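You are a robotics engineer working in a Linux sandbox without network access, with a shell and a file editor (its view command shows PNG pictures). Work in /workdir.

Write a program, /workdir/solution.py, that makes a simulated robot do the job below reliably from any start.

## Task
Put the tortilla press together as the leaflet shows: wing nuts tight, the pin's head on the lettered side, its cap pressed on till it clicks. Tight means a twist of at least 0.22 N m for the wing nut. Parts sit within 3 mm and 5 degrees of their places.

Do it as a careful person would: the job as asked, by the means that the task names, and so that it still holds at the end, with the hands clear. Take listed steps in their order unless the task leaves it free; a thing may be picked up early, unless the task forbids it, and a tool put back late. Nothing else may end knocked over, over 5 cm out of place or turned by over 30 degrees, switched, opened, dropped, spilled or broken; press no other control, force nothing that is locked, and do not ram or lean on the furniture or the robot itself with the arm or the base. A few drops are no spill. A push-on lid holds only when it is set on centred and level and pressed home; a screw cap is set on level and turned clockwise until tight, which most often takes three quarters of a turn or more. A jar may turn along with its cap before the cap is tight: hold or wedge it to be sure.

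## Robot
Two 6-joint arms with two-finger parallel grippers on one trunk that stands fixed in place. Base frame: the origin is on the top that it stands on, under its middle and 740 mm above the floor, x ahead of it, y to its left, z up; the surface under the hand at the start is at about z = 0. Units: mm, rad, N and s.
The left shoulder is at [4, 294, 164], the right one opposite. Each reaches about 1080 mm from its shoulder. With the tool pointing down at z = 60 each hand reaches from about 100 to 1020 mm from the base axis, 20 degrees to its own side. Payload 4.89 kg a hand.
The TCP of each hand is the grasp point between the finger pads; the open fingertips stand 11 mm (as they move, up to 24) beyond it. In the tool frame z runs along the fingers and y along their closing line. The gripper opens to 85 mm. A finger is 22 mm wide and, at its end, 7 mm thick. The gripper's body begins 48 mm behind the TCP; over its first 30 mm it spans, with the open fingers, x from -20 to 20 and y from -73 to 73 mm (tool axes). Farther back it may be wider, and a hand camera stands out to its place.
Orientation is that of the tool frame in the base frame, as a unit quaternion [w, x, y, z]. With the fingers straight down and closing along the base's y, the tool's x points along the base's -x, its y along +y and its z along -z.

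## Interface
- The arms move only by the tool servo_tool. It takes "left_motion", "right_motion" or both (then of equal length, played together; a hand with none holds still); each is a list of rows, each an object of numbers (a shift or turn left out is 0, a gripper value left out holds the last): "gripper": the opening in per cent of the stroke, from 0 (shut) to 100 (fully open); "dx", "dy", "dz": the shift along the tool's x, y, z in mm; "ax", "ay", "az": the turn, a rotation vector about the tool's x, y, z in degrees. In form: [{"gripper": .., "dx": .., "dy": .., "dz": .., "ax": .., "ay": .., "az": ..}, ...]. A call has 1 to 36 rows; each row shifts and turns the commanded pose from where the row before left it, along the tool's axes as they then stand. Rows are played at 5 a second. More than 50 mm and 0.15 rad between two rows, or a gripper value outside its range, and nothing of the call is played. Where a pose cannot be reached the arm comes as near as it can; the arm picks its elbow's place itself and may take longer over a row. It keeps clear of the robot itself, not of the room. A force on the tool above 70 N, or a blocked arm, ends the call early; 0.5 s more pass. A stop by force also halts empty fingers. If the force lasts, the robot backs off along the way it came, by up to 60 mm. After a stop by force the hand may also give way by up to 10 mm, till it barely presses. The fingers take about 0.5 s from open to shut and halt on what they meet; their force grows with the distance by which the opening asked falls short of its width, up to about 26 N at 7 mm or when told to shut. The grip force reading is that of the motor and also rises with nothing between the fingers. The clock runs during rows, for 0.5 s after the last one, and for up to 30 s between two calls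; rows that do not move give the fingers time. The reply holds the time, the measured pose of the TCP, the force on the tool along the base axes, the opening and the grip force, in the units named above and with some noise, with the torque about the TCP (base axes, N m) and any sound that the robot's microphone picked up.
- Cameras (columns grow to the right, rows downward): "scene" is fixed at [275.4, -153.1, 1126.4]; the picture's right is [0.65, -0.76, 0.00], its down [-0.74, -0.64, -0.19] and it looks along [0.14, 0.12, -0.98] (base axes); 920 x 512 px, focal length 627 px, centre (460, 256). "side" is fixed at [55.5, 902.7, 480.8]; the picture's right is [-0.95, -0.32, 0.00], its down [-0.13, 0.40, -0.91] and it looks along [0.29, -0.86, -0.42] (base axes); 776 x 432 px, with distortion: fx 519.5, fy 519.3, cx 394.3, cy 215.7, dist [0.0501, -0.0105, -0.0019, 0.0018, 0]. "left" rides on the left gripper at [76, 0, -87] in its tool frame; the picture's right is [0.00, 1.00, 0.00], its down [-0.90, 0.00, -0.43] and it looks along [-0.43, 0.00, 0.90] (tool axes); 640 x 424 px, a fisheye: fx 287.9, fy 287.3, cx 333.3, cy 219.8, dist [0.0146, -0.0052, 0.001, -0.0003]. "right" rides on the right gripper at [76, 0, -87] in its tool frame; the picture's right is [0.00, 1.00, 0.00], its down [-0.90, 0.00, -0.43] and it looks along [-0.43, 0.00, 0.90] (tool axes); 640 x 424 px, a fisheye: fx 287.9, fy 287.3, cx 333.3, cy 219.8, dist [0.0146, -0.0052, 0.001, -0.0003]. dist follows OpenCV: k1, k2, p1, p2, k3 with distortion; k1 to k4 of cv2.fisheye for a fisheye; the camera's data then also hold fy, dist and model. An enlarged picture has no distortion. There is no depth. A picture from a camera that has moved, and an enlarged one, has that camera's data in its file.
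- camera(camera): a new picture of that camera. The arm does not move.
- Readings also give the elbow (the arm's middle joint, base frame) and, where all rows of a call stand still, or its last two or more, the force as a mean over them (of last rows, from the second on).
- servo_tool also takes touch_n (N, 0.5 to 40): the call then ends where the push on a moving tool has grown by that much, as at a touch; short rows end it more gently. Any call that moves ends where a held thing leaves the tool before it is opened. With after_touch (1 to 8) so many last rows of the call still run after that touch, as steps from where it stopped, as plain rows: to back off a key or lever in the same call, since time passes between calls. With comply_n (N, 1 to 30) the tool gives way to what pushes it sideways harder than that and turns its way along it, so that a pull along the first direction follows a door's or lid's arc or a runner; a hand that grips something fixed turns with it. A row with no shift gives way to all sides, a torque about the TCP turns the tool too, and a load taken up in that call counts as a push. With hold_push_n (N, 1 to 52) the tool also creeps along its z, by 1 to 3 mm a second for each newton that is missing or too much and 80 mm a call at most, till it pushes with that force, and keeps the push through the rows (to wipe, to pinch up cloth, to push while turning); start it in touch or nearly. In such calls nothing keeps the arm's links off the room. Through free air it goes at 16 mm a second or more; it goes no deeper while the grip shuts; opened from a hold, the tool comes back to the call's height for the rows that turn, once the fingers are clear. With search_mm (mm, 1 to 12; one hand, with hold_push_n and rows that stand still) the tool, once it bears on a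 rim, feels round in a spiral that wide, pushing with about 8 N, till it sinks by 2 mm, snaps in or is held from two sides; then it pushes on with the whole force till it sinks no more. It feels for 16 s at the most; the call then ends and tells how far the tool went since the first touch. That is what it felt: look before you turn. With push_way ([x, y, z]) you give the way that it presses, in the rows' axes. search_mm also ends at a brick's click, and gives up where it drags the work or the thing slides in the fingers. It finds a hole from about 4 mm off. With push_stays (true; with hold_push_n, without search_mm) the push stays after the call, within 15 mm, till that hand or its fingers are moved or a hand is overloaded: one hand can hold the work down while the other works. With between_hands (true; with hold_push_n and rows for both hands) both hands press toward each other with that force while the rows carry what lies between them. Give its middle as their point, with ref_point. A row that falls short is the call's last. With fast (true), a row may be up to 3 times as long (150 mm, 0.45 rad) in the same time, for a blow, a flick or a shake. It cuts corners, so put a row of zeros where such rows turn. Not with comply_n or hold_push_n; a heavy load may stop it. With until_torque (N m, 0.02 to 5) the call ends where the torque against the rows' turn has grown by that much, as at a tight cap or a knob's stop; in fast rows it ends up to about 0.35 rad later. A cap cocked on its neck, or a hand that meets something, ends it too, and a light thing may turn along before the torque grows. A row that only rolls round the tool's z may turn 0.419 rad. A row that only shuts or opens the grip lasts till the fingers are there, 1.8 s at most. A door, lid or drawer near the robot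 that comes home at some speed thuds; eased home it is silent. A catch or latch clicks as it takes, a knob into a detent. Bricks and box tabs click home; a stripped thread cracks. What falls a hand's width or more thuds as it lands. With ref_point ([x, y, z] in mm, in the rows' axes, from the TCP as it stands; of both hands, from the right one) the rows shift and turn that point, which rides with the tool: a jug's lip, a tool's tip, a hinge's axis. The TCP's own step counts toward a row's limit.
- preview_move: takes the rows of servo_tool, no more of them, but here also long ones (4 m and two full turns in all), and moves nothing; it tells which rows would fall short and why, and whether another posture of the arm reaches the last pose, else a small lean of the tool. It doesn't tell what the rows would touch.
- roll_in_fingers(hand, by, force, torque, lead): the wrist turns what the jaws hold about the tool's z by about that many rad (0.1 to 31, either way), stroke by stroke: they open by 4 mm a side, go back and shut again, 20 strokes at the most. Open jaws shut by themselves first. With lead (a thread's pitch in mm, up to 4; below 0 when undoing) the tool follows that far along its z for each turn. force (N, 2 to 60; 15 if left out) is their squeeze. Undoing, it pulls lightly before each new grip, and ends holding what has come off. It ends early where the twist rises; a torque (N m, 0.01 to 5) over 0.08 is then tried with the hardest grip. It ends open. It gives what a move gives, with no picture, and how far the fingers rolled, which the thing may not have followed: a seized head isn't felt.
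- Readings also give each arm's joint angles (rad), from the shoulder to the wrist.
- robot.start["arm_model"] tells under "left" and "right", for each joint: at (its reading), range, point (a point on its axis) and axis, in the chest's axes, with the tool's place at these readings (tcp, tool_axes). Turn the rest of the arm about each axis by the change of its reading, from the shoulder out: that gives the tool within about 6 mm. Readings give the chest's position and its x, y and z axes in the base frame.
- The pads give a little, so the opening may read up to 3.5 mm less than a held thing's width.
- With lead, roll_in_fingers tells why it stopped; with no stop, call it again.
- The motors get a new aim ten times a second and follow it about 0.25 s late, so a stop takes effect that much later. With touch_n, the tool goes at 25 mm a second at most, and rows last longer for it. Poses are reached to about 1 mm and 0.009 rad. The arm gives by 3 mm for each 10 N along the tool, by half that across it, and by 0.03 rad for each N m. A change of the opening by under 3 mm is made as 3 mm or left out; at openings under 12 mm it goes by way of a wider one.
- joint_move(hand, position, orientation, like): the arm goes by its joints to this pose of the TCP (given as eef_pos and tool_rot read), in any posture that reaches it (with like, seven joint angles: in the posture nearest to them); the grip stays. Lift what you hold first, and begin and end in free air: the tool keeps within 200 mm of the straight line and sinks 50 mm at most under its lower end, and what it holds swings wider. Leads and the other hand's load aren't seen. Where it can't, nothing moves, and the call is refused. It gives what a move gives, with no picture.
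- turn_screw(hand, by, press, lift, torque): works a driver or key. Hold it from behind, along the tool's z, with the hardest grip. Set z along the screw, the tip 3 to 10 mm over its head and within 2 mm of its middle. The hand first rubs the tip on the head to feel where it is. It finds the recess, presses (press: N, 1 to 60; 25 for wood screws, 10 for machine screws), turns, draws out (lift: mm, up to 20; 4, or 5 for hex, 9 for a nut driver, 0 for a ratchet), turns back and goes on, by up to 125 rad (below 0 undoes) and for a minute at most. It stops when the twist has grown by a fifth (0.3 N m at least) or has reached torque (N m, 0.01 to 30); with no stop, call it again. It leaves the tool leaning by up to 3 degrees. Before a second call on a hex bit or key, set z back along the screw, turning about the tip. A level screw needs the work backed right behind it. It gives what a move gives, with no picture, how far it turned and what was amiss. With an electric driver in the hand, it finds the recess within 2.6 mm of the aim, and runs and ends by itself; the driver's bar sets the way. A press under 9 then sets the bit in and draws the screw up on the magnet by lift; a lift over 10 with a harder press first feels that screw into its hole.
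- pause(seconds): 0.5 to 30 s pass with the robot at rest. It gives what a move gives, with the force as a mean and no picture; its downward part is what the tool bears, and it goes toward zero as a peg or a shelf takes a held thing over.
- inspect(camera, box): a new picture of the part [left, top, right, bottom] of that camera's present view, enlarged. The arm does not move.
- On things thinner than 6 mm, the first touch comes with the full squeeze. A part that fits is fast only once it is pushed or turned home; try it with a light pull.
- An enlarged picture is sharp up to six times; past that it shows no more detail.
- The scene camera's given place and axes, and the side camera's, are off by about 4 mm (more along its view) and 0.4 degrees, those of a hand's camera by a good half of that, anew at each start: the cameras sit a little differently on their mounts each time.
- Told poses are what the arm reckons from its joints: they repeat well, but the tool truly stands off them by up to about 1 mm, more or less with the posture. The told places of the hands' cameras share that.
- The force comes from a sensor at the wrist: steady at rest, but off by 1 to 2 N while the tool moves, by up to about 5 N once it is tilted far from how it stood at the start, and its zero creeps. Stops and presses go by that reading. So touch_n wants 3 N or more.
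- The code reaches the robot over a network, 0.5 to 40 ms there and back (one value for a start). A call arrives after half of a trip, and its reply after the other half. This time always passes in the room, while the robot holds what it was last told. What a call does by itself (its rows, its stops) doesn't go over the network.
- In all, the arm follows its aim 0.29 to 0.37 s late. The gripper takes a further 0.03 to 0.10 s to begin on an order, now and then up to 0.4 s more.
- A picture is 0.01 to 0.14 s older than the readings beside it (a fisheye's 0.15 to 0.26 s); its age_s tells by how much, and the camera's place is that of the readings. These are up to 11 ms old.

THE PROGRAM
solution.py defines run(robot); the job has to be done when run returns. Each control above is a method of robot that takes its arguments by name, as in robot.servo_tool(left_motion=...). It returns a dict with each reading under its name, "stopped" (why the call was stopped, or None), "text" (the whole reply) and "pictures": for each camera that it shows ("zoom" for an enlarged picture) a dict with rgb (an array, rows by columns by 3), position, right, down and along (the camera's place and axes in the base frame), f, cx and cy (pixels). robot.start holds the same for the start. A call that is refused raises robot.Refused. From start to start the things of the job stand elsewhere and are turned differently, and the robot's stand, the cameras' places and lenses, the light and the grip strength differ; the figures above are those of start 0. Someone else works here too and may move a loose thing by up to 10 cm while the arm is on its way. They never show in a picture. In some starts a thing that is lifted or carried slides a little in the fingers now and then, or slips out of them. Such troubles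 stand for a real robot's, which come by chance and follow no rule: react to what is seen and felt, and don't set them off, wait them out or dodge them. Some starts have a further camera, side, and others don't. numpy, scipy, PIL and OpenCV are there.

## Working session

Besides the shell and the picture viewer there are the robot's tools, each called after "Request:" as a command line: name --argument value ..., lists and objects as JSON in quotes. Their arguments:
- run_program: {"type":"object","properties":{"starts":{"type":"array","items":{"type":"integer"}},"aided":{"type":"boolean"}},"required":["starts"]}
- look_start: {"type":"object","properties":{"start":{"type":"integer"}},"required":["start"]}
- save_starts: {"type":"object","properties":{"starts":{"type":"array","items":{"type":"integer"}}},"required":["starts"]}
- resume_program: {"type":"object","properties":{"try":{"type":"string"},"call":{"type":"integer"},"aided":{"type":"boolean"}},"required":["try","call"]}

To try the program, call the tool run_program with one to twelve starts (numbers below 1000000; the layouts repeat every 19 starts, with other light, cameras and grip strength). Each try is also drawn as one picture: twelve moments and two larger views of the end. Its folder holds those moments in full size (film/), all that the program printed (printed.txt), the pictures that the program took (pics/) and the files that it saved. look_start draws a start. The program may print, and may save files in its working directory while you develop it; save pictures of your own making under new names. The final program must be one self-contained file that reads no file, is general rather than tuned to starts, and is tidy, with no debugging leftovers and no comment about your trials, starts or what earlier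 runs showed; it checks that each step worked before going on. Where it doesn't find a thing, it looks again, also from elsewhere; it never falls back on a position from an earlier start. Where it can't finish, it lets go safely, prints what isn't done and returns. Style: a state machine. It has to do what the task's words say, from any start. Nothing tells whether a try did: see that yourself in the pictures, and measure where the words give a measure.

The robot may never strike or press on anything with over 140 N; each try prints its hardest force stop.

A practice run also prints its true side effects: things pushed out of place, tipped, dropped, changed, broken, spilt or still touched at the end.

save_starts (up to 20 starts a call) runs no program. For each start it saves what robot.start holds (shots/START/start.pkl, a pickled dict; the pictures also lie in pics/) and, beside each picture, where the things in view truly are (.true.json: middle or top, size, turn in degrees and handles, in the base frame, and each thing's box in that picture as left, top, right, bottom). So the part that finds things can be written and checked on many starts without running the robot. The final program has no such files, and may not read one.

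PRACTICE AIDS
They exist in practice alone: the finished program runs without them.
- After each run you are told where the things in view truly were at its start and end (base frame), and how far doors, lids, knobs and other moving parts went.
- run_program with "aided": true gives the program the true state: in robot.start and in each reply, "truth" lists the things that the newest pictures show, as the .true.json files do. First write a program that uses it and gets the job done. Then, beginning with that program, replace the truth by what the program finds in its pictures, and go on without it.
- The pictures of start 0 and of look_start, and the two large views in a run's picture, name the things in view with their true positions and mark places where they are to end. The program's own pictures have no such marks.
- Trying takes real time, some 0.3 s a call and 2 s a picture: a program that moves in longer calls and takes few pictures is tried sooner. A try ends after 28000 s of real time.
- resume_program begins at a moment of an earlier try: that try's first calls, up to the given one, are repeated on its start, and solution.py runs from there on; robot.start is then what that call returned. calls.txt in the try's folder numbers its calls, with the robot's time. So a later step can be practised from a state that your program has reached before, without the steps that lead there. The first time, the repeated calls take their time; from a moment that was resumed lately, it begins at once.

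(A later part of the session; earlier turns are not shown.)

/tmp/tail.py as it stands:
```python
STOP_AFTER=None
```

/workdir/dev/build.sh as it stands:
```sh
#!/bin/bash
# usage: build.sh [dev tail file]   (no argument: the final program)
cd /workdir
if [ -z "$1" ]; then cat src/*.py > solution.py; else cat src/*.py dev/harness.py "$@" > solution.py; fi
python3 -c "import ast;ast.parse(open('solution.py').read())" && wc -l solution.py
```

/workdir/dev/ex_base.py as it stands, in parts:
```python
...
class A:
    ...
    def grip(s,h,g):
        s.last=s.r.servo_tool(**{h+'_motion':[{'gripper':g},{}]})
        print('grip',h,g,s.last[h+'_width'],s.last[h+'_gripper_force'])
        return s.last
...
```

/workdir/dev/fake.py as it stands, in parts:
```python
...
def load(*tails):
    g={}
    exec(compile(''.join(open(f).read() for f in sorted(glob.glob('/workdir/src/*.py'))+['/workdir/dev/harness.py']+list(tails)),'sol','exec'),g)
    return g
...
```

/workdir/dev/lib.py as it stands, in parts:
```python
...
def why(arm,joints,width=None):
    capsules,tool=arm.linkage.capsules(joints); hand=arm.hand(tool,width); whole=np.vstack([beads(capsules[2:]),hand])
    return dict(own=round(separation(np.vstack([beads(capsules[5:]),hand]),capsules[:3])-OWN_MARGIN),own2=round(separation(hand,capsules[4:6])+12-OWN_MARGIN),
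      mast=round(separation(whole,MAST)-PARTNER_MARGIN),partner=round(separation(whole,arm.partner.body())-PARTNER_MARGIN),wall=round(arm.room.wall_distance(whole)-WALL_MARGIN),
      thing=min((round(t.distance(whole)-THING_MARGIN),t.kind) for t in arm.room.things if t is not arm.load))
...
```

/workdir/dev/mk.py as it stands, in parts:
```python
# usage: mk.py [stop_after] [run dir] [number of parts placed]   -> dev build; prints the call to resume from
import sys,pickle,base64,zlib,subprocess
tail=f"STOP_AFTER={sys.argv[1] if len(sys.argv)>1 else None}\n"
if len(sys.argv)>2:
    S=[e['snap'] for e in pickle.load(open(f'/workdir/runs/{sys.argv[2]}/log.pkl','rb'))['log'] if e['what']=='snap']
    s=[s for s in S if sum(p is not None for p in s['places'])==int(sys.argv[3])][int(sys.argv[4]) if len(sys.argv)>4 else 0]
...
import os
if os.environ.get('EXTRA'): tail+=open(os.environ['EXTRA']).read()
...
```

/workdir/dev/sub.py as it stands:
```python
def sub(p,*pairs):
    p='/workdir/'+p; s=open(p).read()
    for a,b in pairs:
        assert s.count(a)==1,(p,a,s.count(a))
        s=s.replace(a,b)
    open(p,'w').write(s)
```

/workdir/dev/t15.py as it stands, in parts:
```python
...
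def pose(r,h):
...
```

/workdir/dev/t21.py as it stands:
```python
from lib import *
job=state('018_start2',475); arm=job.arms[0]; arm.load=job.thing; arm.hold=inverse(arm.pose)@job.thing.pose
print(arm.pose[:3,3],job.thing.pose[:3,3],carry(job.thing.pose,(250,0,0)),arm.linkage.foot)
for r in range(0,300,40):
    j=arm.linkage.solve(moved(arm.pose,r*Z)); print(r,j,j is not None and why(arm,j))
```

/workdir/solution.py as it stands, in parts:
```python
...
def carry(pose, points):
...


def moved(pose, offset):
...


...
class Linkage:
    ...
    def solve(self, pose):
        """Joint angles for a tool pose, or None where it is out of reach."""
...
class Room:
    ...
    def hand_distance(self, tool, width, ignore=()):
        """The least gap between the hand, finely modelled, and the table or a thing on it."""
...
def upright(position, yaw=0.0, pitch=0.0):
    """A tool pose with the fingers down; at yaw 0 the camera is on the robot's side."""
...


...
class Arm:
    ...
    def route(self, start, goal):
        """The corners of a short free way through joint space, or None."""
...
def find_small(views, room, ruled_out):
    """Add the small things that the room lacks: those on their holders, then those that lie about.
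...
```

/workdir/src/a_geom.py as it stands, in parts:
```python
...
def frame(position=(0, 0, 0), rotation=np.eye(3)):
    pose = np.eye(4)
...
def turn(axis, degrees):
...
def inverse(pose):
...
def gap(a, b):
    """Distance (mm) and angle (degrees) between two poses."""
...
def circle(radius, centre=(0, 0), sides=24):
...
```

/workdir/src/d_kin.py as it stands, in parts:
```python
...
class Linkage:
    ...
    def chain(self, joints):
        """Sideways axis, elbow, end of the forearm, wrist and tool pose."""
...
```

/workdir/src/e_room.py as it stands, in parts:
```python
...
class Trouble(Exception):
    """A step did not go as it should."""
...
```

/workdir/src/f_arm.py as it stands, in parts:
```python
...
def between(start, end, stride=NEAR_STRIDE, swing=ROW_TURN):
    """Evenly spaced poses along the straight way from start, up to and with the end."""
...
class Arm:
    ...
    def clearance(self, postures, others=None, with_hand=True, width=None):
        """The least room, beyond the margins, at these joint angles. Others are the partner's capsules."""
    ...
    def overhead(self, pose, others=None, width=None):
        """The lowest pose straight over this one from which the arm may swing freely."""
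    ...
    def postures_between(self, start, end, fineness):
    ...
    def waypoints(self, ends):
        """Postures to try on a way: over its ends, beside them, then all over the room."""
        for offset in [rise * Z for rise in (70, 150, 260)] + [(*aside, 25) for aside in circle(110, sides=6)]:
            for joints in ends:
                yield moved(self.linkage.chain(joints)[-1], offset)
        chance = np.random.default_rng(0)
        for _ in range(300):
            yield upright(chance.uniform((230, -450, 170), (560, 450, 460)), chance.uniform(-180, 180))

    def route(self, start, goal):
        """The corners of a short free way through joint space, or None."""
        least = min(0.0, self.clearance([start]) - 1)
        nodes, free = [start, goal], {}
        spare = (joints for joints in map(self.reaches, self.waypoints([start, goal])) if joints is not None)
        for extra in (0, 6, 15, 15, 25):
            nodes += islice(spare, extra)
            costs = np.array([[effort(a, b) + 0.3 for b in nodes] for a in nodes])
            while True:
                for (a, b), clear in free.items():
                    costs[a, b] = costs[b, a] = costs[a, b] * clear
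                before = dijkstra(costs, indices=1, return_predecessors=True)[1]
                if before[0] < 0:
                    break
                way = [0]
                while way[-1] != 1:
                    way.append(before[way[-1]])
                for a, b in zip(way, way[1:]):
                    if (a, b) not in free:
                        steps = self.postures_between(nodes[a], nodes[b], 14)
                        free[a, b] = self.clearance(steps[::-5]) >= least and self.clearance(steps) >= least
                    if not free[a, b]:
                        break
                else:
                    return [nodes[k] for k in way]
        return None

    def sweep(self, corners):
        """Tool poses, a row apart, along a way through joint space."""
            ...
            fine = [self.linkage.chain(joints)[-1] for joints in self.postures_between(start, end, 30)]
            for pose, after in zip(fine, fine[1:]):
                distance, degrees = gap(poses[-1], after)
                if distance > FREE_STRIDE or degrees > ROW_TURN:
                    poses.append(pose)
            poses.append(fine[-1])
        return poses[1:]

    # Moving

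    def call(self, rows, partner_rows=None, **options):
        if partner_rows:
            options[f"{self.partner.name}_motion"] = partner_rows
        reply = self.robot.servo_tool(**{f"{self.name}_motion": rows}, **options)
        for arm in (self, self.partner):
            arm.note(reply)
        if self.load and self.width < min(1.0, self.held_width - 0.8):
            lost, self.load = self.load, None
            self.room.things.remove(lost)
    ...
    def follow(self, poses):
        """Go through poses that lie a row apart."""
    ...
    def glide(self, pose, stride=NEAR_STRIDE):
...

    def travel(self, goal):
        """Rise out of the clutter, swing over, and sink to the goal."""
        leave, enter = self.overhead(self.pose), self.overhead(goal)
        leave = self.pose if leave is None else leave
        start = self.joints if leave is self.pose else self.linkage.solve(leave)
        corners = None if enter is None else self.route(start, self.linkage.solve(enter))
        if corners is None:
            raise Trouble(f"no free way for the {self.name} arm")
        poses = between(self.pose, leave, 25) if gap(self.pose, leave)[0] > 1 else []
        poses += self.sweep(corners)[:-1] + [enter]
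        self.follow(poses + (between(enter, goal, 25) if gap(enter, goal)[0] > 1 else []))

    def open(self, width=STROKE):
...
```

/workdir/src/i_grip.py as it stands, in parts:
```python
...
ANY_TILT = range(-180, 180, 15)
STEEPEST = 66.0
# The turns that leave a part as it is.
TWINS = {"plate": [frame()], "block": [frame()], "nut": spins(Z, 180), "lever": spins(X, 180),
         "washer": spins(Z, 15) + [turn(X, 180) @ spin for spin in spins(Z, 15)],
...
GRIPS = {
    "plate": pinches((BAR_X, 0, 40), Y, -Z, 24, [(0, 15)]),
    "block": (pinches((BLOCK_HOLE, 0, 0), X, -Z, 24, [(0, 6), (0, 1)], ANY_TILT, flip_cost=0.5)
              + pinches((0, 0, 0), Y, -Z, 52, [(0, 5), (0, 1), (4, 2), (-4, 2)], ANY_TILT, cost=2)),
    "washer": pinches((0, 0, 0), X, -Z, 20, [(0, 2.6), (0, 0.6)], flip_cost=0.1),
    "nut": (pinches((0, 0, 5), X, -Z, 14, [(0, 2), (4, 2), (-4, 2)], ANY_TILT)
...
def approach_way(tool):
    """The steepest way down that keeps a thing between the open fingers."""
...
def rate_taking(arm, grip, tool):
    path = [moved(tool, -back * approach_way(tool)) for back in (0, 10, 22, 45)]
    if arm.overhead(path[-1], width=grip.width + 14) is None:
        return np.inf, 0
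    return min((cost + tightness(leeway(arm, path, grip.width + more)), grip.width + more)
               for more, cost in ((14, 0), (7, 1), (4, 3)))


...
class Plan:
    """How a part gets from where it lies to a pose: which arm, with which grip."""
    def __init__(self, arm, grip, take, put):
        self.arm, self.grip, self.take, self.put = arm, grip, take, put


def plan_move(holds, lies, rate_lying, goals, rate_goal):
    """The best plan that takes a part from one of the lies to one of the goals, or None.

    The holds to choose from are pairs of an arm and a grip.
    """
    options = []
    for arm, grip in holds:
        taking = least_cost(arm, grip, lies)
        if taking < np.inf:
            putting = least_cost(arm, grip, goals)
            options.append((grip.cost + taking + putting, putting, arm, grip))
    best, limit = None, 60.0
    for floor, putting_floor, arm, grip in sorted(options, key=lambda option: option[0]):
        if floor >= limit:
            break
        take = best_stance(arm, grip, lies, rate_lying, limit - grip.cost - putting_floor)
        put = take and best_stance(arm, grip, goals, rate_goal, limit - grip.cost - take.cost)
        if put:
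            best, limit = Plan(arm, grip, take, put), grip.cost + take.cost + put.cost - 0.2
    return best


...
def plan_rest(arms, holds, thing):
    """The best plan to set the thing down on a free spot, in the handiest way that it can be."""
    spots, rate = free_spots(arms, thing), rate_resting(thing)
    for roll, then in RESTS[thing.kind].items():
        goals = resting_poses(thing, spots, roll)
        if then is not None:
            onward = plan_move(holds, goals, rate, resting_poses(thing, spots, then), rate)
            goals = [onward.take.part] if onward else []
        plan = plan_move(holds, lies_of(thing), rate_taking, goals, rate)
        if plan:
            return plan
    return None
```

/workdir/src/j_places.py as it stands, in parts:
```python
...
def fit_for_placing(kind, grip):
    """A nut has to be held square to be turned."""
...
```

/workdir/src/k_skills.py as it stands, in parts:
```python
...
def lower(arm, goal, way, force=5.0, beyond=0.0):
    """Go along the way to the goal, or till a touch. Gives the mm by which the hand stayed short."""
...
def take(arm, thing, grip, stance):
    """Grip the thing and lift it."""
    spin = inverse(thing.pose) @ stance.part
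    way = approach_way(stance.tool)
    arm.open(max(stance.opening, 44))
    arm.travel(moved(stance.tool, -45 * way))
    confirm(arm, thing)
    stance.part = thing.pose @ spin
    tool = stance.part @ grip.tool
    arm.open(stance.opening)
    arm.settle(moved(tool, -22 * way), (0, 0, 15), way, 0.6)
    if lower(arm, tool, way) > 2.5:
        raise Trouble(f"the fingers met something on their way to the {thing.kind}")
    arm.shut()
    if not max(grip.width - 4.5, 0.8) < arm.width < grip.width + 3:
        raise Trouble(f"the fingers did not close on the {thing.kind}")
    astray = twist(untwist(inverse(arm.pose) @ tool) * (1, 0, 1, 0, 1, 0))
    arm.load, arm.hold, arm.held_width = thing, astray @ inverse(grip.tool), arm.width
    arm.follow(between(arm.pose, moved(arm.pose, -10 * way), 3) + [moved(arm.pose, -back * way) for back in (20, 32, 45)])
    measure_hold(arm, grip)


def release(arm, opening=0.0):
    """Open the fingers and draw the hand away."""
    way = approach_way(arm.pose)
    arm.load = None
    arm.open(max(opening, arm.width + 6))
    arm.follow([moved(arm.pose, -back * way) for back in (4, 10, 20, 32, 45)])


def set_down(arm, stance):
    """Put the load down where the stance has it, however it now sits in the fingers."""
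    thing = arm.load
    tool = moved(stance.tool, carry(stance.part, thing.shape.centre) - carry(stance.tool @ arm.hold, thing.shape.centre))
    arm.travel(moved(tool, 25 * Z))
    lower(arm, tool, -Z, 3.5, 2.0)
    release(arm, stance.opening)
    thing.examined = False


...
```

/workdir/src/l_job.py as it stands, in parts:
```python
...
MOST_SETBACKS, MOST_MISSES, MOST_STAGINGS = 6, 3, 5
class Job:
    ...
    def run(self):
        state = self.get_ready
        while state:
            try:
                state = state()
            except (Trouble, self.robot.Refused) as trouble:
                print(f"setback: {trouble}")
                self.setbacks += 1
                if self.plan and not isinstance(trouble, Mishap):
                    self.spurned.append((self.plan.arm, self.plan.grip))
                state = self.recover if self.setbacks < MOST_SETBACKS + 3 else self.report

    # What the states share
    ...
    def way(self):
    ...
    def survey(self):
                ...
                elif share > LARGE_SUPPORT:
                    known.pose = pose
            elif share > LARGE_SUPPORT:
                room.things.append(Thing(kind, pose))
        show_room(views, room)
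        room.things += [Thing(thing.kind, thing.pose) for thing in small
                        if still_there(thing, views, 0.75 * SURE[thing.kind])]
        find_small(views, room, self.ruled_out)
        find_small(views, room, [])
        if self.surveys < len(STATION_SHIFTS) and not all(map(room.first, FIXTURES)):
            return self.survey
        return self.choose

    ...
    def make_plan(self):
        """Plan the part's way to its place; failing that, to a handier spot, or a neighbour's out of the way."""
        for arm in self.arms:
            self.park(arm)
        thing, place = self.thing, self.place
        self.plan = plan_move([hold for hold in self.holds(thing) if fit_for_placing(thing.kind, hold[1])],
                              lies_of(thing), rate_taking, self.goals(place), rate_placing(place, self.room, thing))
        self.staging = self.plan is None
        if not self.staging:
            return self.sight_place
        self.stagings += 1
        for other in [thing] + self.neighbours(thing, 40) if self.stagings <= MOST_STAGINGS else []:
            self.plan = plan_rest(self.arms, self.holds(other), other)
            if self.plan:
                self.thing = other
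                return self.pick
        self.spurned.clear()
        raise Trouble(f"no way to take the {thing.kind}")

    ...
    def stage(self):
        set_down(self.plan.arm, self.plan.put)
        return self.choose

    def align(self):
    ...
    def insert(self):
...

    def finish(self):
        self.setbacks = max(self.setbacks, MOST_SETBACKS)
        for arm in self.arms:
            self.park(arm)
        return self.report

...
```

```bash
cd /workdir && python3 - <<'E'
import sys; sys.path.insert(0,'dev')
from sub import sub
sub('src/l_job.py',
('''        find_small(views, room, [])
''',''),
('''        set_down(self.plan.arm, self.plan.put)
''','''        set_down(self.plan.arm, self.plan.put)
        self.spurned.clear()
'''),
('''                state = self.recover if self.setbacks < MOST_SETBACKS + 3 else self.report
''','''                state = (self.recover if self.setbacks <= MOST_SETBACKS
                         else self.give_up if self.setbacks == MOST_SETBACKS + 1 else self.report)
'''),
('''    def finish(self):
''','''    def give_up(self):
        """Set down what a hand holds right where it is."""
        for arm in self.arms:
            if arm.load:
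                lowest = carry(arm.load.pose, arm.load.shape.corners)[:, 2].min()
                lower(arm, moved(arm.pose, -lowest * Z), -Z, 3.5, 2.0)
                release(arm)
        return self.finish

    def finish(self):
'''))
sub('src/k_skills.py',
('''    if lower(arm, tool, way) > 2.5:
''','''    grazing = thing.kind == "washer" and arm.room.hand_distance(tool, grip.width, [thing]) < 1
    if lower(arm, tool, way, *((3.5, 3.0) if grazing else ())) > 2.5:
'''))
E
python3 dev/mk.py; python3 -m pyflakes solution.py 2>/dev/null | head; cat dev/t10.py; cd dev; python3 t21.py | head -2; cat >> t21.py <<'E'
t=time.time(); print(arm.route(arm.joints,arm.linkage.solve(upright((400,100,250),180))),time.time()-t)
E
python3 t21.py | tail -n1
```

```text
2410 solution.py
from fake import *
import lib
g=load(); globals().update({k:v for k,v in g.items() if not k.startswith('__')})
cv2.setNumThreads(1)
def scene(s):
    d=DATA[s]; tap,room,arms=setup(Fake(s))
    th,room.front,room.right=pickle.load(open(f'/tmp/room{s}.pkl','rb'))
    room.things=[Thing(*t) for t in th if t[0] not in('base',)]+[Thing(*true_pose(truths(d,'base')[0]))]
    room.things+=[Thing(*t) for t in pickle.load(open(f'/tmp/small{s}.pkl','rb'))]
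    for a,y in zip(arms,(420,-380)): a.pose=upright((346,y,450)); a.joints=a.linkage.solve(a.pose)
    return tap,room,arms
def desc(p):
    return f"{p.arm.name[0]} w{p.grip.width} g{p.grip.cost:.0f} t{p.take.cost:.1f}/{angle(p.take.tool[:3,2],-Z):.0f} p{p.put.cost:.1f}/{angle(p.put.tool[:3,2],-Z):.0f}"
if __name__=='__main__':
  for s in map(int,sys.argv[1].split(',')):
    tap,room,arms=scene(s); base=room.first('base'); used=[]; out=f'{s} '; t0=time.time()
    for pl in press_places():
        th=[t for t in room.all(pl.kind) if t not in used][0]; used.append(th)
        for k in range(3):
            p=plan_move(arms,[g for g in GRIPS[pl.kind] if fit_for_placing(pl.kind,g)],lies_of(th),rate_taking,[base.pose@pl.pose@t for t in pl.twins],rate_placing(pl,room,th))
            if p: break
            q=plan_rest(arms,th)
            if not q: break
            out+=f'|STAGE{angle(q.put.part[:3,2],Z):.0f}@{q.put.part[:2,3].round()} '+desc(q); th.pose=q.put.part
            if th.kind in('nut','block') and angle(th.pose[:3,2],Z)<30: th.pose=shift(*th.pose[:3,3])@turn(Z,heading(th.pose[:3,0]))
        out+=f'|{pl.kind[:2]} '+(desc(p) if p and (p.grip.cost+p.take.cost+p.put.cost>9 or len(sys.argv)>2) else p.arm.name[0] if p else 'NONE')
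        th.pose=base.pose@pl.pose
    print(out,round(time.time()-t0),flush=True)
[236.1 520.2  81.5] [260.99 570.9   68.22] [156.7  344.    56.49] [ 59.9 419.7 164. ]
0 [-1.27 -0.37  2.53  1.68  1.55  2.98] {'own': 0, 'own2': 58, 'mast': 161, 'partner': 342, 'wall': 285, 'thing': (14, 'plate board')}
None 0.5736913681030273
```

```bash
cd /workdir/dev; cat >> t21.py <<'E'
goal=arm.linkage.solve(upright((400,100,250),180)); print('goal',why(arm,goal))
for w in islice(arm.waypoints([arm.joints]),9):
    j=arm.linkage.solve(w); print((w[:3,3]-arm.pose[:3,3]),j,j is not None and why(arm,j), j is not None and [round(arm.clearance([q])) for q in arm.postures_between(arm.joints,j,14)])
E
python3 t21.py | tail -n10
```

```text
goal {'own': 208, 'own2': 58, 'mast': 155, 'partner': 296, 'wall': 201, 'thing': (3, 'base')}
[-0.18 -0.45 69.83] [-1.27 -0.49  2.39  1.42  1.55  2.98] {'own': -70, 'own2': 58, 'mast': 115, 'partner': 296, 'wall': 299, 'thing': (51, 'base')} [-8, -16, -25, -34, -42, -51, -60, -70]
[ -0.18  -0.45 149.83] [-1.27 -0.54  2.2   1.18  1.55  2.98] {'own': -73, 'own2': 58, 'mast': 96, 'partner': 277, 'wall': 226, 'thing': (51, 'base')} [-9, -19, -29, -39, -49, -59, -69, -79, -88, -94, -91, -82, -73, -73]
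[ -0.18  -0.45 259.83] [-1.27 -0.53  1.92  0.91  1.55  2.98] {'own': -45, 'own2': 58, 'mast': 101, 'partner': 281, 'wall': 196, 'thing': (51, 'base')} [-9, -19, -29, -40, -51, -63, -74, -85, -96, -103, -92, -81, -69, -66, -65, -63, -60, -58, -55, -53, -50, -47, -45]
[109.82  -0.45  24.83] [-0.95 -0.14  2.31  1.71  1.4  -3.01] {'own': 17, 'own2': 58, 'mast': 216, 'partner': 397, 'wall': 294, 'thing': (36, 'plate board')} [1, -5, -12, -19, -26, -33, -41, -49, -57, -64, -70, -75, -77, -77, -75, -70, -63, -56, -49, -41, -33, -33, -37, -41, -45, -49, -53, -56, -60, -64, -68, -71, -75, -78, -81, -84, -87, -90, -93, -95, -97, -99, -101, -103, -104, -106, -107, -107, -108, -108, -108, -108, -108, -107, -107, -106, -104, -103, -101, -99, -97, -95, -92, -89, -86, -83, -80, -77, -73, -69, -66, -62, -58, -54, -49, -45, -41, -38, -38, -34, -35, -31, -27, -22, -18, -14, -10, -6, -2, 2, 5, 9, 12, 15, 18, 21, 23, 26, 28, 30, 31, 33, 34, 35, 36, 36, 37, 32, 27, 22, 17]
[54.82 94.81 24.83] None False False
[-55.18  94.81  24.83] [-1.52 -0.26  2.39  1.66  1.67  2.76] {'own': -60, 'own2': 58, 'mast': 212, 'partner': 393, 'wall': 239, 'thing': (43, 'plate board')} [-1, -3, -10, -16, -22, -28, -35, -41, -47, -53, -57, -60]
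[-110.18   -0.45   24.83] [-1.77 -0.71  2.6   1.45  1.78  2.54] {'own': -89, 'own2': 56, 'mast': 96, 'partner': 272, 'wall': 217, 'thing': (57, 'plate board')} [-1, -2, -5, -10, -15, -19, -24, -29, -34, -38, -43, -47, -51, -55, -59, -63, -66, -69, -72, -76, -79, -83, -86, -89]
[-55.18 -95.71  24.83] [-1.44 -0.95  2.63  1.2   1.63  2.83] {'own': -73, 'own2': 58, 'mast': -25, 'partner': 182, 'wall': 294, 'thing': (43, 'plate board')} [-2, -5, -8, -11, -14, -15, -17, -20, -22, -23, -25, -27, -29, -33, -39, -44, -50, -55, -60, -64, -68, -73]
[ 54.82 -95.71  24.83] [-0.9  -0.46  2.51  1.6   1.39 -2.97] {'own': -2, 'own2': 58, 'mast': 86, 'partner': 267, 'wall': 330, 'thing': (29, 'base')} [1, -4, -11, -18, -26, -32, -39, -47, -54, -62, -69, -75, -80, -84, -84, -82, -78, -72, -65, -58, -51, -44, -40, -44, -48, -52, -56, -59, -63, -67, -71, -74, -78, -81, -84, -88, -91, -93, -96, -98, -101, -103, -104, -106, -107, -109, -110, -110, -111, -111, -111, -111, -110, -110, -109, -108, -106, -105, -103, -101, -98, -96, -93, -90, -87, -84, -81, -77, -73, -70, -66, -62, -57, -53, -49, -45, -40, -38, -38, -34, -34, -30, -26, -21, -17, -13, -9, -5, -1, 3, 6, 10, 12, 7, 2, 0, 2, 5, 2, 22, 23, 25, 23, 19, 6, 7, 7, 4, 1, -2]
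```

```bash
cd /workdir && python3 - <<'E'
import sys; sys.path.insert(0,'dev')
from sub import sub
sub('src/f_arm.py',
('''        for offset in [rise * Z for rise in (70, 150, 260)] + [(*aside, 25) for aside in circle(110, sides=6)]:
            for joints in ends:
                yield moved(self.linkage.chain(joints)[-1], offset)
''','''        tools = [self.linkage.chain(joints)[-1] for joints in ends]
        for rise, tool in product((70, 150, 260), tools):
            yield moved(tool, rise * Z)
        for tool, aside, yaw in product(tools, circle(100, sides=6), (-20, 20)):
            yield frame(tool[:3, 3] + (*aside, 15), (turn(Z, yaw) @ tool)[:3, :3])
'''),('for extra in (0, 6, 15, 15, 25):','for extra in (0, 6, 20, 15, 25):'))
sub('src/k_skills.py',('''    arm.travel(moved(tool, 25 * Z))
''','''    if max(gap(arm.pose, moved(tool, 25 * Z)) / np.array([30, 5])) < 1:
        arm.glide(moved(tool, 25 * Z))
    else:
        arm.travel(moved(tool, 25 * Z))
'''))
sub('dev/t10.py',("plan_move(arms,[g for g in GRIPS[pl.kind] if fit_for_placing(pl.kind,g)],","plan_move(list(product(arms,[g for g in GRIPS[pl.kind] if fit_for_placing(pl.kind,g)])),"),("plan_rest(arms,th)","plan_rest(arms,list(product(arms,GRIPS[th.kind])),th)"))
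E
cd dev; python3 t21.py | sed -n 10,24p | cut -c1-250
```

```text
None 0.6440541744232178
goal {'own': 208, 'own2': 58, 'mast': 155, 'partner': 296, 'wall': 201, 'thing': (3, 'base')}
[-0.18 -0.45 69.83] [-1.27 -0.49  2.39  1.42  1.55  2.98] {'own': -70, 'own2': 58, 'mast': 115, 'partner': 296, 'wall': 299, 'thing': (51, 'base')} [-8, -16, -25, -34, -42, -51, -60, -70]
[ -0.18  -0.45 149.83] [-1.27 -0.54  2.2   1.18  1.55  2.98] {'own': -73, 'own2': 58, 'mast': 96, 'partner': 277, 'wall': 226, 'thing': (51, 'base')} [-9, -19, -29, -39, -49, -59, -69, -79, -88, -94, -91, -82, -73, -73]
[ -0.18  -0.45 259.83] [-1.27 -0.53  1.92  0.91  1.55  2.98] {'own': -45, 'own2': 58, 'mast': 101, 'partner': 281, 'wall': 196, 'thing': (51, 'base')} [-9, -19, -29, -40, -51, -63, -74, -85, -96, -103, -92, -81, -69, -66, -65, -63, -60, -58, -55, -53
[99.82 -0.45 14.83] None False False
[99.82 -0.45 14.83] [-1.08 -0.23  2.42  1.77  1.31 -2.81] {'own': 54, 'own2': 58, 'mast': 198, 'partner': 377, 'wall': 298, 'thing': (26, 'plate board')} [1, -4, -11, -18, -25, -32, -39, -47, -54, -61, -67, -72, -75, -76, -74, -71, -65, -59, -52, -44
[49.82 86.15 14.83] [-1.1  -0.06  2.26  1.72  1.64  2.82] {'own': -3, 'own2': 58, 'mast': 263, 'partner': 455, 'wall': 261, 'thing': (28, 'plate board')} [-1, -4, -6, -7, -11, -15, -17, -19, -19, -18, -16, -12, -8, -3]
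[49.82 86.15 14.83] None False False
[-50.18  86.15  14.83] [-1.38 -0.24  2.42  1.73  1.76  2.57] {'own': -57, 'own2': 56, 'mast': 216, 'partner': 396, 'wall': 255, 'thing': (34, 'plate board')} [-2, -15, -27, -40, -53, -66, -76, -82, -79, -69, -57]
[-50.18  86.15  14.83] [-1.63 -0.3   2.45  1.66  1.56  2.97] {'own': -15, 'own2': 58, 'mast': 200, 'partner': 382, 'wall': 226, 'thing': (31, 'plate board')} [-1, -2, -3, -3, -4, -6, -7, -8, -10, -11, -12, -13, -14, -15]
```

```bash
cd /workdir && python3 - <<'E'
import sys; sys.path.insert(0,'dev')
from sub import sub
sub('src/f_arm.py',
('''    def travel(self, goal):
        """Rise out of the clutter, swing over, and sink to the goal."""
        leave, enter = self.overhead(self.pose), self.overhead(goal)
        leave = self.pose if leave is None else leave
        start = self.joints if leave is self.pose else self.linkage.solve(leave)
        corners = None if enter is None else self.route(start, self.linkage.solve(enter))
        if corners is None:
            raise Trouble(f"no free way for the {self.name} arm")
        poses = between(self.pose, leave, 25) if gap(self.pose, leave)[0] > 1 else []
        poses += self.sweep(corners)[:-1] + [enter]
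        self.follow(poses + (between(enter, goal, 25) if gap(enter, goal)[0] > 1 else []))
''','''    def travel(self, goal):
        poses = self.way_between(self.pose, self.joints, goal)
        if poses is None:
            raise Trouble(f"no free way for the {self.name} arm")
        self.follow(poses)
'''),
('''    # Moving

''','''    def way_between(self, start, joints, goal):
        """Tool poses that rise out of the clutter, swing over and sink to the goal; None where there is no way."""
        leave, enter = self.overhead(start), self.overhead(goal)
        leave, joints = (start, joints) if leave is None else (leave, self.linkage.solve(leave))
        corners = None if enter is None else self.route(joints, self.linkage.solve(enter))
        if corners is None:
            return None
        poses = between(start, leave, 25) if gap(start, leave)[0] > 1 else []
        poses += self.sweep(corners)[:-1] + [enter]
        return poses + (between(enter, goal, 25) if gap(enter, goal)[0] > 1 else [])

    # Moving

'''),
('''        tools = [self.linkage.chain(joints)[-1] for joints in ends]
        for rise, tool in product((70, 150, 260), tools):
            yield moved(tool, rise * Z)
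        for tool, aside, yaw in product(tools, circle(100, sides=6), (-20, 20)):
            yield frame(tool[:3, 3] + (*aside, 15), (turn(Z, yaw) @ tool)[:3, :3])
''','''        for offset in [rise * Z for rise in (70, 150, 260)] + [(*aside, 10) for aside in circle(110, sides=6)]:
            for joints in ends:
                yield moved(self.linkage.chain(joints)[-1], offset)
'''),('for extra in (0, 6, 20, 15, 25):','for extra in (0, 6, 15, 15, 25):'))
sub('src/i_grip.py',
('''        self.arm, self.grip, self.take, self.put = arm, grip, take, put
''','''        self.arm, self.grip, self.take, self.put = arm, grip, take, put

    def passable(self, thing):
        """Whether the arm has a free way between the two stances with the thing in its fingers."""
        arm, lifted = self.arm, moved(self.take.tool, -LIFT * approach_way(self.take.tool))
        arm.load, arm.hold = thing, inverse(self.grip.tool)
        poses = arm.way_between(lifted, arm.linkage.solve(lifted), self.put.tool)
        arm.load = None
        return poses is not None
'''),
('def plan_move(holds, lies,','def plan_move(thing, holds, lies,'),
('takes a part from','takes the thing from'),
('''        if put:
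''','''        if put and Plan(arm, grip, take, put).passable(thing):
'''),
('plan_move(holds, goals,','plan_move(thing, holds, goals,'),
('plan_move(holds, lies_of','plan_move(thing, holds, lies_of'),
('STEEPEST = 66.0\n','STEEPEST = 66.0\nLIFT = 45.0\n'),
('for back in (0, 10, 22, 45)]','for back in (0, 10, 22, LIFT)]'))
sub('src/k_skills.py',('arm.travel(moved(stance.tool, -45 * way))','arm.travel(moved(stance.tool, -LIFT * way))'),
('for back in (20, 32, 45)])','for back in (20, 32, LIFT)])'),('for back in (4, 10, 20, 32, 45)])','for back in (4, 10, 20, 32, LIFT)])'))
sub('src/l_job.py',('plan_move([hold for','plan_move(thing, [hold for'))
sub('dev/t10.py',("plan_move(list(","plan_move(th,list("))
E
grep -n "def hand\b" -A7 src/f_arm.py | head -3; cd dev; ls /tmp/room*.pkl | wc -l; ./par.sh t10.py
```

```text
68:    def hand(self, tool, width=None):
69-        """Balls round the hand and what it holds."""
70-        balls = hand_balls(round(self.width if width is None else width))
18
0 |pl l|bl r|bl r|wa r|wa r|STAGE0@[195.   0.] l w14 g1 t1.8/1 p1.2/0|nu r|nu r|le l w22 g6 t3.2/31 p1.5/30|pi l|ca r w20 g0 t4.6/59 p4.7/30 16
1 |pl l|bl r|bl r|wa r|wa r|nu r|nu r|le l|pi l|ca r 19
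2 |pl l|bl r|bl r|wa r|wa r|STAGE0@[ 495. -375.] r w14 g2 t2.6/21 p2.4/30|nu r|nu r|le l|pi r|ca r w20 g2 t2.8/45 p4.0/45 19
3 |pl l|bl r|bl r|wa r|wa r|nu r w36 g2 t7.0/1 p0.7/0|STAGE0@[ 495. -325.] r w36 g2 t1.7/15 p0.8/15|nu r|le l w22 g2 t4.8/45 p2.9/45|pi r|ca r 14
4 |pl l|bl l|bl l|wa r|wa r|STAGE0@[ 495. -400.] r w36 g2 t1.6/14 p0.8/15|nu r|nu r|le l w22 g6 t3.0/31 p1.3/30|pi l|ca r w20 g1 t3.7/45 p5.5/45 21
5 |pl l|bl r|bl r|wa r|wa r|STAGE0@[170.  25.] l w14 g2 t2.1/8 p1.7/15|nu r|nu r|le l w22 g7 t2.2/16 p1.0/15|pi l|ca r 21
6 |pl l|bl r|bl r|wa r|wa r|nu r|nu r|le l|pi l w22 g2 t4.3/15 p2.3/0|ca r 12
7 |pl l|bl l|STAGE90@[195.   0.] r w52 g6 t1.2/15 p0.8/15|STAGE0@[470. 350.] l w52 g4 t2.0/45 p2.5/45|bl l|wa r|wa l|STAGE0@[ 520. -400.] r w14 g1 t2.0/38 p2.2/15|nu r|STAGE0@[195.   0.] r w14 g1 t2.1/15 p1.5/15|nu l|le l|pi l|ca r 25
8 |pl l|bl r|bl r|wa r|wa r|STAGE0@[ 495. -375.] r w36 g2 t1.8/15 p0.8/15|nu r|STAGE0@[ 495. -375.] r w36 g2 t1.8/16 p0.8/15|nu r|le r|pi r w22 g3 t9.8/30 p2.2/0|ca r w20 g0 t4.9/60 p4.2/30 33
9 |pl l|bl r|STAGE15@[ 495. -475.] r w52 g4 t1.3/30 p2.8/45|bl r|wa r|wa r|STAGE114@[ 490. -317.] r w36 g9 t3.9/6 p3.7/6|STAGE20@[ 492. -398.] r w36 g7 t3.6/54 p1.9/40|nu r|nu r|le l w22 g5 t2.7/33 p2.0/30|STAGE96@[ 518. -514.] r w22 g2 t2.8/15 p0.9/20|pi r|ca r 40
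10 |pl l|STAGE90@[170.   0.] r w52 g6 t1.6/5 p0.7/0|STAGE0@[470. 350.] l w52 g3 t3.3/60 p1.4/30|bl l|bl r|wa r|wa r|nu r|nu r|le l w22 g6 t3.9/30 p1.4/30|pi l|ca l w20 g2 t2.8/46 p4.7/45 24
11 |pl l|bl r|bl r|wa r|wa r|STAGE0@[ 470. -225.] r w36 g2 t1.8/15 p0.8/15|nu r|nu l|le l|pi l|ca r 11
12 |pl l|bl r|bl r|wa r|wa r|nu r|STAGE0@[ 495. -350.] r w36 g2 t1.8/15 p0.8/15|nu r|le l w22 g7 t3.2/30 p1.6/30|pi l w22 g2 t4.1/15 p2.7/0|ca r 13
13 |pl l|bl r|bl r|wa r|wa r|nu r|nu r|le l|pi l|ca r w20 g0 t4.9/59 p4.7/30 20
14 |pl l|bl r|bl r|wa r|wa r|nu r|nu r|le l w22 g6 t4.8/34 p1.4/30|pi l|ca l 18
15 |pl l|STAGE0@[ 495. -300.] r w52 g3 t3.4/33 p1.3/30|bl r|bl r|wa r|wa r|nu r|STAGE0@[ 470. -275.] r w36 g2 t2.6/30 p1.3/30|nu r|le l w22 g8 t4.5/45 p2.4/45|pi l|ca l 18
16 |pl l|bl r|STAGE90@[ 545. -375.] r w52 g8 t2.5/30 p1.4/30|STAGE0@[ 470. -400.] r w52 g4 t2.1/45 p2.4/45|bl r|wa r|wa r|STAGE0@[ 470. -225.] r w14 g1 t2.3/16 p1.5/15|nu r|nu r|le l|pi l|ca r 17
18 |pl l|bl r|bl l|wa r|wa r|nu l|nu r|le l|pi l|ca r w20 g0 t4.4/60 p4.8/30 12
```

```bash
cd /workdir && python3 dev/mk.py; cat > dev/brief.sh <<'E'
#!/bin/bash
# brief.sh run [starts]: one line per start
cd /workdir; for d in runs/$1_start*; do echo "== $d"; grep -E '^(short|thread|setback|not done|   plan.*staging=True)|crack|thud|Traceback' $d/trace.txt | cut -c1-110 | sed -E 's/(short.* -?[0-9]+\.[0-9])[0-9]*/\1/; s/^short //; s/thread ([-0-9.]+) \[.* ([-0-9.]+) *\]/T\1,\2/; s/   plan /P/; s/staging=True //; s/ None//' | paste -sd'|' | sed 's/  */ /g; s/ on the / /g; s/ side//g'; done
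E
chmod +x dev/brief.sh
```

```text
2427 solution.py
```

Request:
run_program --starts '[1,3,7,9,10,16,17,15]'

```text
start 1: the program ran to its end; ended at 1009 s after 482 calls; force stops 0; side effects: none; picture: runs/019_start1/film.png
truly, at the start (base frame, mm): press base middle [350.0, 34.0, 56.0], turned 175.0 degrees; top plate middle [431.0, 416.0, 38.0], turned -89.0 degrees; press lever middle [261.0, 358.0, 22.0], turned -78.0 degrees; lever pin middle [389.0, -305.0, 21.0], turned -90.0 degrees; bearing block middle [299.0, -243.0, 22.0], turned -25.0 degrees; washer middle [398.0, -180.0, 19.0], turned 0.0 degrees; bearing block middle [212.0, -200.0, 12.0], turned 147.0 degrees; washer middle [398.0, -240.0, 19.0], turned 0.0 degrees; pin cap middle [427.0, -112.0, 10.0], turned -177.0 degrees; wing nut middle [532.0, -235.0, 10.0], turned 102.0 degrees; wing nut middle [446.0, -343.0, 20.0], turned -179.0 degrees; press leaflet middle [631.0, 93.0, 133.0], turned -90.0 degrees; fittings board middle [378.0, -240.0, 11.0], turned -90.0 degrees; plate board middle [391.0, 415.0, 5.0], turned -89.0 degrees
truly, at the end (base frame, mm): press base middle [347.0, 33.0, 56.0], turned 175.0 degrees; top plate middle [338.0, 34.0, 52.0], turned 176.0 degrees; press lever middle [356.0, 33.0, 92.0], turned 175.0 degrees; lever pin middle [475.0, 25.0, 91.0], turned 175.0 degrees; bearing block middle [232.0, 99.0, 36.0], turned 175.0 degrees; washer middle [209.0, -11.0, 49.0], turned -29.0 degrees; bearing block middle [223.0, -13.0, 36.0], turned 175.0 degrees; washer middle [219.0, 100.0, 49.0], turned 11.0 degrees; pin cap middle [471.0, -18.0, 91.0], turned -5.0 degrees; wing nut middle [218.0, 100.0, 60.0], turned -141.0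 degrees; wing nut middle [209.0, -12.0, 60.0], turned -156.0 degrees; plate board middle [391.0, 415.0, 5.0], turned -89.0 degrees
end t 1008.8 calls 482

start 3: the program ran to its end; ended at 1117 s after 544 calls; force stops 0; side effects: none; picture: runs/019_start3/film.png
truly, at the start (base frame, mm): press base middle [398.0, -29.0, 56.0], turned -90.0 degrees; top plate middle [418.0, 307.0, 38.0], turned -89.0 degrees; press lever middle [253.0, 381.0, 22.0], turned 81.0 degrees; lever pin middle [356.0, -408.0, 21.0], turned -88.0 degrees; bearing block middle [279.0, -500.0, 12.0], turned 110.0 degrees; washer middle [361.0, -283.0, 19.0], turned 2.0 degrees; bearing block middle [235.0, -182.0, 12.0], turned 9.0 degrees; washer middle [363.0, -343.0, 19.0], turned 2.0 degrees; pin cap middle [388.0, -495.0, 10.0], turned -153.0 degrees; wing nut middle [366.0, -504.0, 10.0], turned -16.0 degrees; wing nut middle [275.0, -375.0, 20.0], turned -103.0 degrees; fittings board middle [343.0, -343.0, 11.0], turned -88.0 degrees; press leaflet middle [618.0, -16.0, 133.0], turned -89.0 degrees
truly, at the end (base frame, mm): press base middle [396.0, -30.0, 56.0], turned -91.0 degrees; top plate middle [396.0, -39.0, 52.0], turned -90.0 degrees; press lever middle [396.0, -22.0, 92.0], turned -91.0 degrees; lever pin middle [395.0, 98.0, 91.0], turned -91.0 degrees; bearing block middle [340.0, -150.0, 36.0], turned -90.0 degrees; washer middle [451.0, -165.0, 49.0], turned 88.0 degrees; bearing block middle [451.0, -151.0, 36.0], turned -91.0 degrees; washer middle [340.0, -164.0, 49.0], turned 112.0 degrees; pin cap middle [438.0, 97.0, 92.0], turned 88.0 degrees; wing nut middle [339.0, -164.0, 60.0], turned -6.0 degrees; wing nut middle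 [451.0, -165.0, 60.0], turned 17.0 degrees; fittings board middle [343.0, -343.0, 11.0], turned -88.0 degrees
end t 1116.6 calls 544

start 7: the program ran to its end; ended at 1192 s after 584 calls; force stops 0; side effects: none; picture: runs/019_start7/film.png
truly, at the start (base frame, mm): press base middle [389.0, 63.0, 56.0], turned 89.0 degrees; top plate middle [444.0, 403.0, 38.0], turned 15.0 degrees; press lever middle [278.0, 375.0, 22.0], turned -90.0 degrees; lever pin middle [393.0, -312.0, 21.0], turned -90.0 degrees; bearing block middle [335.0, -107.0, 12.0], turned 7.0 degrees; washer middle [401.0, -187.0, 19.0], turned 0.0 degrees; bearing block middle [236.0, -138.0, 12.0], turned -131.0 degrees; washer middle [401.0, -247.0, 19.0], turned 0.0 degrees; pin cap middle [429.0, -354.0, 19.0], turned -137.0 degrees; wing nut middle [235.0, -243.0, 10.0], turned 7.0 degrees; wing nut middle [511.0, -299.0, 14.0], turned 2.0 degrees; press leaflet middle [623.0, 50.0, 133.0], turned -90.0 degrees; fittings board middle [381.0, -247.0, 11.0], turned -90.0 degrees; plate board middle [388.0, 375.0, 5.0], turned -90.0 degrees
truly, at the end (base frame, mm): press base middle [388.0, 63.0, 56.0], turned 89.0 degrees; top plate middle [388.0, 72.0, 52.0], turned 89.0 degrees; press lever middle [388.0, 54.0, 92.0], turned 89.0 degrees; lever pin middle [389.0, -66.0, 91.0], turned 89.0 degrees; bearing block middle [334.0, 184.0, 36.0], turned 89.0 degrees; washer middle [333.0, 197.0, 49.0], turned 79.0 degrees; bearing block middle [446.0, 183.0, 36.0], turned 89.0 degrees; washer middle [446.0, 196.0, 49.0], turned -68.0 degrees; pin cap middle [346.0, -65.0, 91.0], turned -91.0 degrees; wing nut middle [446.0, 196.0, 60.0], turned 141.0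 degrees; wing nut middle [334.0, 197.0, 60.0], turned 27.0 degrees; plate board middle [388.0, 375.0, 5.0], turned -90.0 degrees
end t 1192.1 calls 584

start 9: the program ran to its end; ended at 1762 s after 908 calls; force stops 0; side effects: none; picture: runs/019_start9/film.png
truly, at the start (base frame, mm): press base middle [319.0, -56.0, 56.0], turned -85.0 degrees; top plate middle [389.0, 317.0, 38.0], turned 58.0 degrees; press lever middle [172.0, 258.0, 19.0], turned -114.0 degrees; lever pin middle [339.0, -405.0, 21.0], turned -90.0 degrees; bearing block middle [422.0, -463.0, 19.0], turned 84.0 degrees; washer middle [348.0, -280.0, 19.0], turned 0.0 degrees; bearing block middle [482.0, -380.0, 12.0], turned 66.0 degrees; washer middle [348.0, -340.0, 19.0], turned 0.0 degrees; pin cap middle [254.0, -321.0, 19.0], turned -105.0 degrees; wing nut middle [347.0, -477.0, 6.0], turned 133.0 degrees; wing nut middle [405.0, -354.0, 20.0], turned -2.0 degrees; press leaflet middle [573.0, -50.0, 133.0], turned -90.0 degrees; fittings board middle [328.0, -340.0, 11.0], turned -90.0 degrees
truly, at the end (base frame, mm): press base middle [318.0, -56.0, 56.0], turned -85.0 degrees; top plate middle [319.0, -66.0, 52.0], turned -85.0 degrees; press lever middle [317.0, -47.0, 92.0], turned -85.0 degrees; lever pin middle [305.0, 71.0, 91.0], turned -85.0 degrees; bearing block middle [274.0, -182.0, 36.0], turned -85.0 degrees; washer middle [385.0, -185.0, 49.0], turned 115.0 degrees; bearing block middle [384.0, -172.0, 36.0], turned -84.0 degrees; washer middle [274.0, -195.0, 49.0], turned 66.0 degrees; pin cap middle [348.0, 75.0, 91.0], turned 95.0 degrees; wing nut middle [274.0, -195.0, 60.0], turned -63.0 degrees; wing nut middle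 [385.0, -185.0, 60.0], turned 6.0 degrees; fittings board middle [328.0, -340.0, 11.0], turned -90.0 degrees
setback: the top plate does not go in
setback: the top plate does not go in
setback: the top plate does not go in
setback: no way to take the nut
end t 1762.2 calls 908

start 10: the program ran to its end; ended at 623 s after 349 calls; force stops 0; side effects: none; picture: runs/019_start10/film.png
truly, at the start (base frame, mm): press base middle [364.0, 64.0, 56.0], turned -89.0 degrees; top plate middle [428.0, 432.0, 38.0], turned 98.0 degrees; press lever middle [271.0, 382.0, 22.0], turned -90.0 degrees; lever pin middle [389.0, -305.0, 21.0], turned -90.0 degrees; bearing block middle [526.0, -288.0, 12.0], turned -78.0 degrees; washer middle [398.0, -180.0, 19.0], turned 0.0 degrees; bearing block middle [392.0, -384.0, 12.0], turned 171.0 degrees; washer middle [398.0, -240.0, 19.0], turned 0.0 degrees; pin cap middle [238.0, -118.0, 9.0], turned -36.0 degrees; wing nut middle [462.0, -365.0, 10.0], turned 150.0 degrees; wing nut middle [365.0, -166.0, 20.0], turned 101.0 degrees; press leaflet middle [619.0, 59.0, 133.0], turned -90.0 degrees; fittings board middle [378.0, -240.0, 11.0], turned -90.0 degrees
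truly, at the end (base frame, mm): press base middle [364.0, 64.0, 56.0], turned -89.0 degrees; top plate middle [363.0, 54.0, 52.0], turned -89.0 degrees; press lever middle [271.0, 382.0, 22.0], turned -90.0 degrees; lever pin middle [387.0, -283.0, 21.0], turned -91.0 degrees; bearing block middle [310.0, -58.0, 36.0], turned -89.0 degrees; washer middle [394.0, -178.0, 19.0], turned -12.0 degrees; bearing block middle [422.0, -56.0, 36.0], turned -90.0 degrees; washer middle [396.0, -232.0, 11.0], turned -10.0 degrees; pin cap middle [238.0, -118.0, 9.0], turned -36.0 degrees; wing nut middle [462.0, -365.0, 10.0], turned 150.0 degrees; wing nut middle [362.0, -147.0, 20.0], turned 101.0 degrees; plate board middle [381.0, 382.0, 5.0], turned -90.0 degrees
setback: a close look does not show the plate
setback: the fingers did not close on the washer
setback: the fingers did not close on the washer
setback: a close look does not show the washer
setback: neither hand has a sight of the washer
setback: the fingers did not close on the washer
setback: a close look does not show the washer
not done: the washer on the plain side
not done: the washer on the lettered side
not done: the wing nut on the plain side
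not done: the wing nut on the lettered side
not done: the lever
not done: the lever pin
not done: the pin cap
end t 622.6 calls 349

start 16: the program ran to its end; ended at 1202 s after 588 calls; force stops 0; side effects: none; picture: runs/019_start16/film.png
truly, at the start (base frame, mm): press base middle [378.0, 50.0, 56.0], turned -90.0 degrees; top plate middle [428.0, 376.0, 38.0], turned -90.0 degrees; press lever middle [229.0, 218.0, 12.0], turned -89.0 degrees; lever pin middle [390.0, -305.0, 21.0], turned -90.0 degrees; bearing block middle [528.0, -304.0, 12.0], turned 100.0 degrees; washer middle [398.0, -180.0, 19.0], turned 0.0 degrees; bearing block middle [221.0, -278.0, 12.0], turned 59.0 degrees; washer middle [398.0, -240.0, 19.0], turned 0.0 degrees; pin cap middle [253.0, -120.0, 13.0], turned 130.0 degrees; wing nut middle [310.0, -404.0, 10.0], turned 51.0 degrees; wing nut middle [224.0, -53.0, 10.0], turned -77.0 degrees; press leaflet middle [623.0, 50.0, 133.0], turned -90.0 degrees; fittings board middle [378.0, -240.0, 11.0], turned -90.0 degrees
truly, at the end (base frame, mm): press base middle [377.0, 49.0, 56.0], turned -90.0 degrees; top plate middle [377.0, 39.0, 52.0], turned -90.0 degrees; press lever middle [378.0, 58.0, 92.0], turned -90.0 degrees; lever pin middle [375.0, 177.0, 91.0], turned -90.0 degrees; bearing block middle [321.0, -72.0, 36.0], turned -90.0 degrees; washer middle [433.0, -85.0, 49.0], turned 67.0 degrees; bearing block middle [433.0, -72.0, 36.0], turned -90.0 degrees; washer middle [321.0, -85.0, 49.0], turned 88.0 degrees; pin cap middle [418.0, 176.0, 91.0], turned 90.0 degrees; wing nut middle [321.0, -85.0, 60.0], turned 10.0 degrees; wing nut middle [433.0, -85.0, 60.0], turned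 174.0 degrees; plate board middle [388.0, 375.0, 5.0], turned -90.0 degrees
setback: the cap is no longer where it was seen
setback: the cap was not found
end t 1201.5 calls 588

start 17: the program ran to its end; ended at 780 s after 422 calls; force stops 0; side effects: none; picture: runs/019_start17/film.png
truly, at the start (base frame, mm): press base middle [396.0, 52.0, 56.0], turned -88.0 degrees; top plate middle [418.0, 380.0, 38.0], turned -89.0 degrees; press lever middle [268.0, 378.0, 22.0], turned -89.0 degrees; lever pin middle [390.0, -305.0, 21.0], turned -90.0 degrees; bearing block middle [472.0, -160.0, 22.0], turned -19.0 degrees; washer middle [398.0, -180.0, 19.0], turned 0.0 degrees; bearing block middle [485.0, -349.0, 22.0], turned -9.0 degrees; washer middle [398.0, -240.0, 19.0], turned 0.0 degrees; pin cap middle [528.0, -266.0, 9.0], turned -163.0 degrees; wing nut middle [552.0, -209.0, 10.0], turned 136.0 degrees; wing nut middle [342.0, -381.0, 10.0], turned -105.0 degrees; press leaflet middle [618.0, 58.0, 133.0], turned -89.0 degrees; fittings board middle [378.0, -240.0, 11.0], turned -90.0 degrees; plate board middle [378.0, 379.0, 5.0], turned -89.0 degrees
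truly, at the end (base frame, mm): press base middle [395.0, 52.0, 56.0], turned -88.0 degrees; top plate middle [396.0, 42.0, 52.0], turned -88.0 degrees; press lever middle [268.0, 376.0, 22.0], turned -89.0 degrees; lever pin middle [389.0, -305.0, 21.0], turned -90.0 degrees; bearing block middle [344.0, -71.0, 36.0], turned -88.0 degrees; washer middle [456.0, -81.0, 49.0], turned 93.0 degrees; bearing block middle [455.0, -67.0, 36.0], turned -88.0 degrees; washer middle [344.0, -85.0, 49.0], turned 70.0 degrees; pin cap middle [528.0, -266.0, 9.0], turned -163.0 degrees; wing nut middle [344.0, -84.0, 60.0], turned 94.0 degrees; wing nut middle [456.0, -80.0, 60.0], turned -35.0 degrees; plate board middle [378.0, 379.0, 5.0], turned -89.0 degrees; folded blue t-shirt middle [197.0, 741.0, 10.0], turned -91.0 degrees; folded blue t-shirt middle [193.0, 748.0, 31.0], turned -89.0 degrees; wooden tray middle [483.0, 750.0, 13.0], turned -90.0 degrees
setback: the left arm fell short
setback: the left arm fell short
setback: the left arm fell short
setback: the left arm fell short
setback: the left arm fell short
setback: the left arm fell short
setback: the left arm fell short
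setback: the left arm fell short
not done: the lever
not done: the lever pin
not done: the pin cap
end t 780.2 calls 422

start 15: the program ran to its end; ended at 1183 s after 571 calls; force stops 0; side effects: none; picture: runs/019_start15/film.png
truly, at the start (base frame, mm): press base middle [343.0, -4.0, 56.0], turned -89.0 degrees; top plate middle [379.0, 353.0, 38.0], turned -89.0 degrees; press lever middle [209.0, 417.0, 22.0], turned -81.0 degrees; lever pin middle [336.0, -359.0, 21.0], turned -87.0 degrees; bearing block middle [201.0, -25.0, 12.0], turned 94.0 degrees; washer middle [338.0, -233.0, 19.0], turned 3.0 degrees; bearing block middle [186.0, -283.0, 18.0], turned 136.0 degrees; washer middle [341.0, -293.0, 19.0], turned 3.0 degrees; pin cap middle [181.0, -99.0, 9.0], turned -30.0 degrees; wing nut middle [213.0, -372.0, 20.0], turned -25.0 degrees; wing nut middle [368.0, -417.0, 11.0], turned -88.0 degrees; press leaflet middle [581.0, 31.0, 133.0], turned -89.0 degrees; fittings board middle [321.0, -294.0, 11.0], turned -87.0 degrees
truly, at the end (base frame, mm): press base middle [342.0, -6.0, 56.0], turned -89.0 degrees; top plate middle [341.0, -15.0, 52.0], turned -88.0 degrees; press lever middle [342.0, 3.0, 92.0], turned -90.0 degrees; lever pin middle [336.0, 123.0, 91.0], turned -89.0 degrees; bearing block middle [289.0, -128.0, 36.0], turned -89.0 degrees; washer middle [401.0, -139.0, 49.0], turned 103.0 degrees; bearing block middle [401.0, -125.0, 36.0], turned -89.0 degrees; washer middle [288.0, -140.0, 49.0], turned 78.0 degrees; pin cap middle [379.0, 123.0, 91.0], turned -89.0 degrees; wing nut middle [400.0, -139.0, 60.0], turned -2.0 degrees; wing nut middle [288.0, -141.0, 60.0], turned -4.0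 degrees
setback: a close look does not show the cap
setback: the cap slipped out of the fingers
end t 1183.1 calls 571
```

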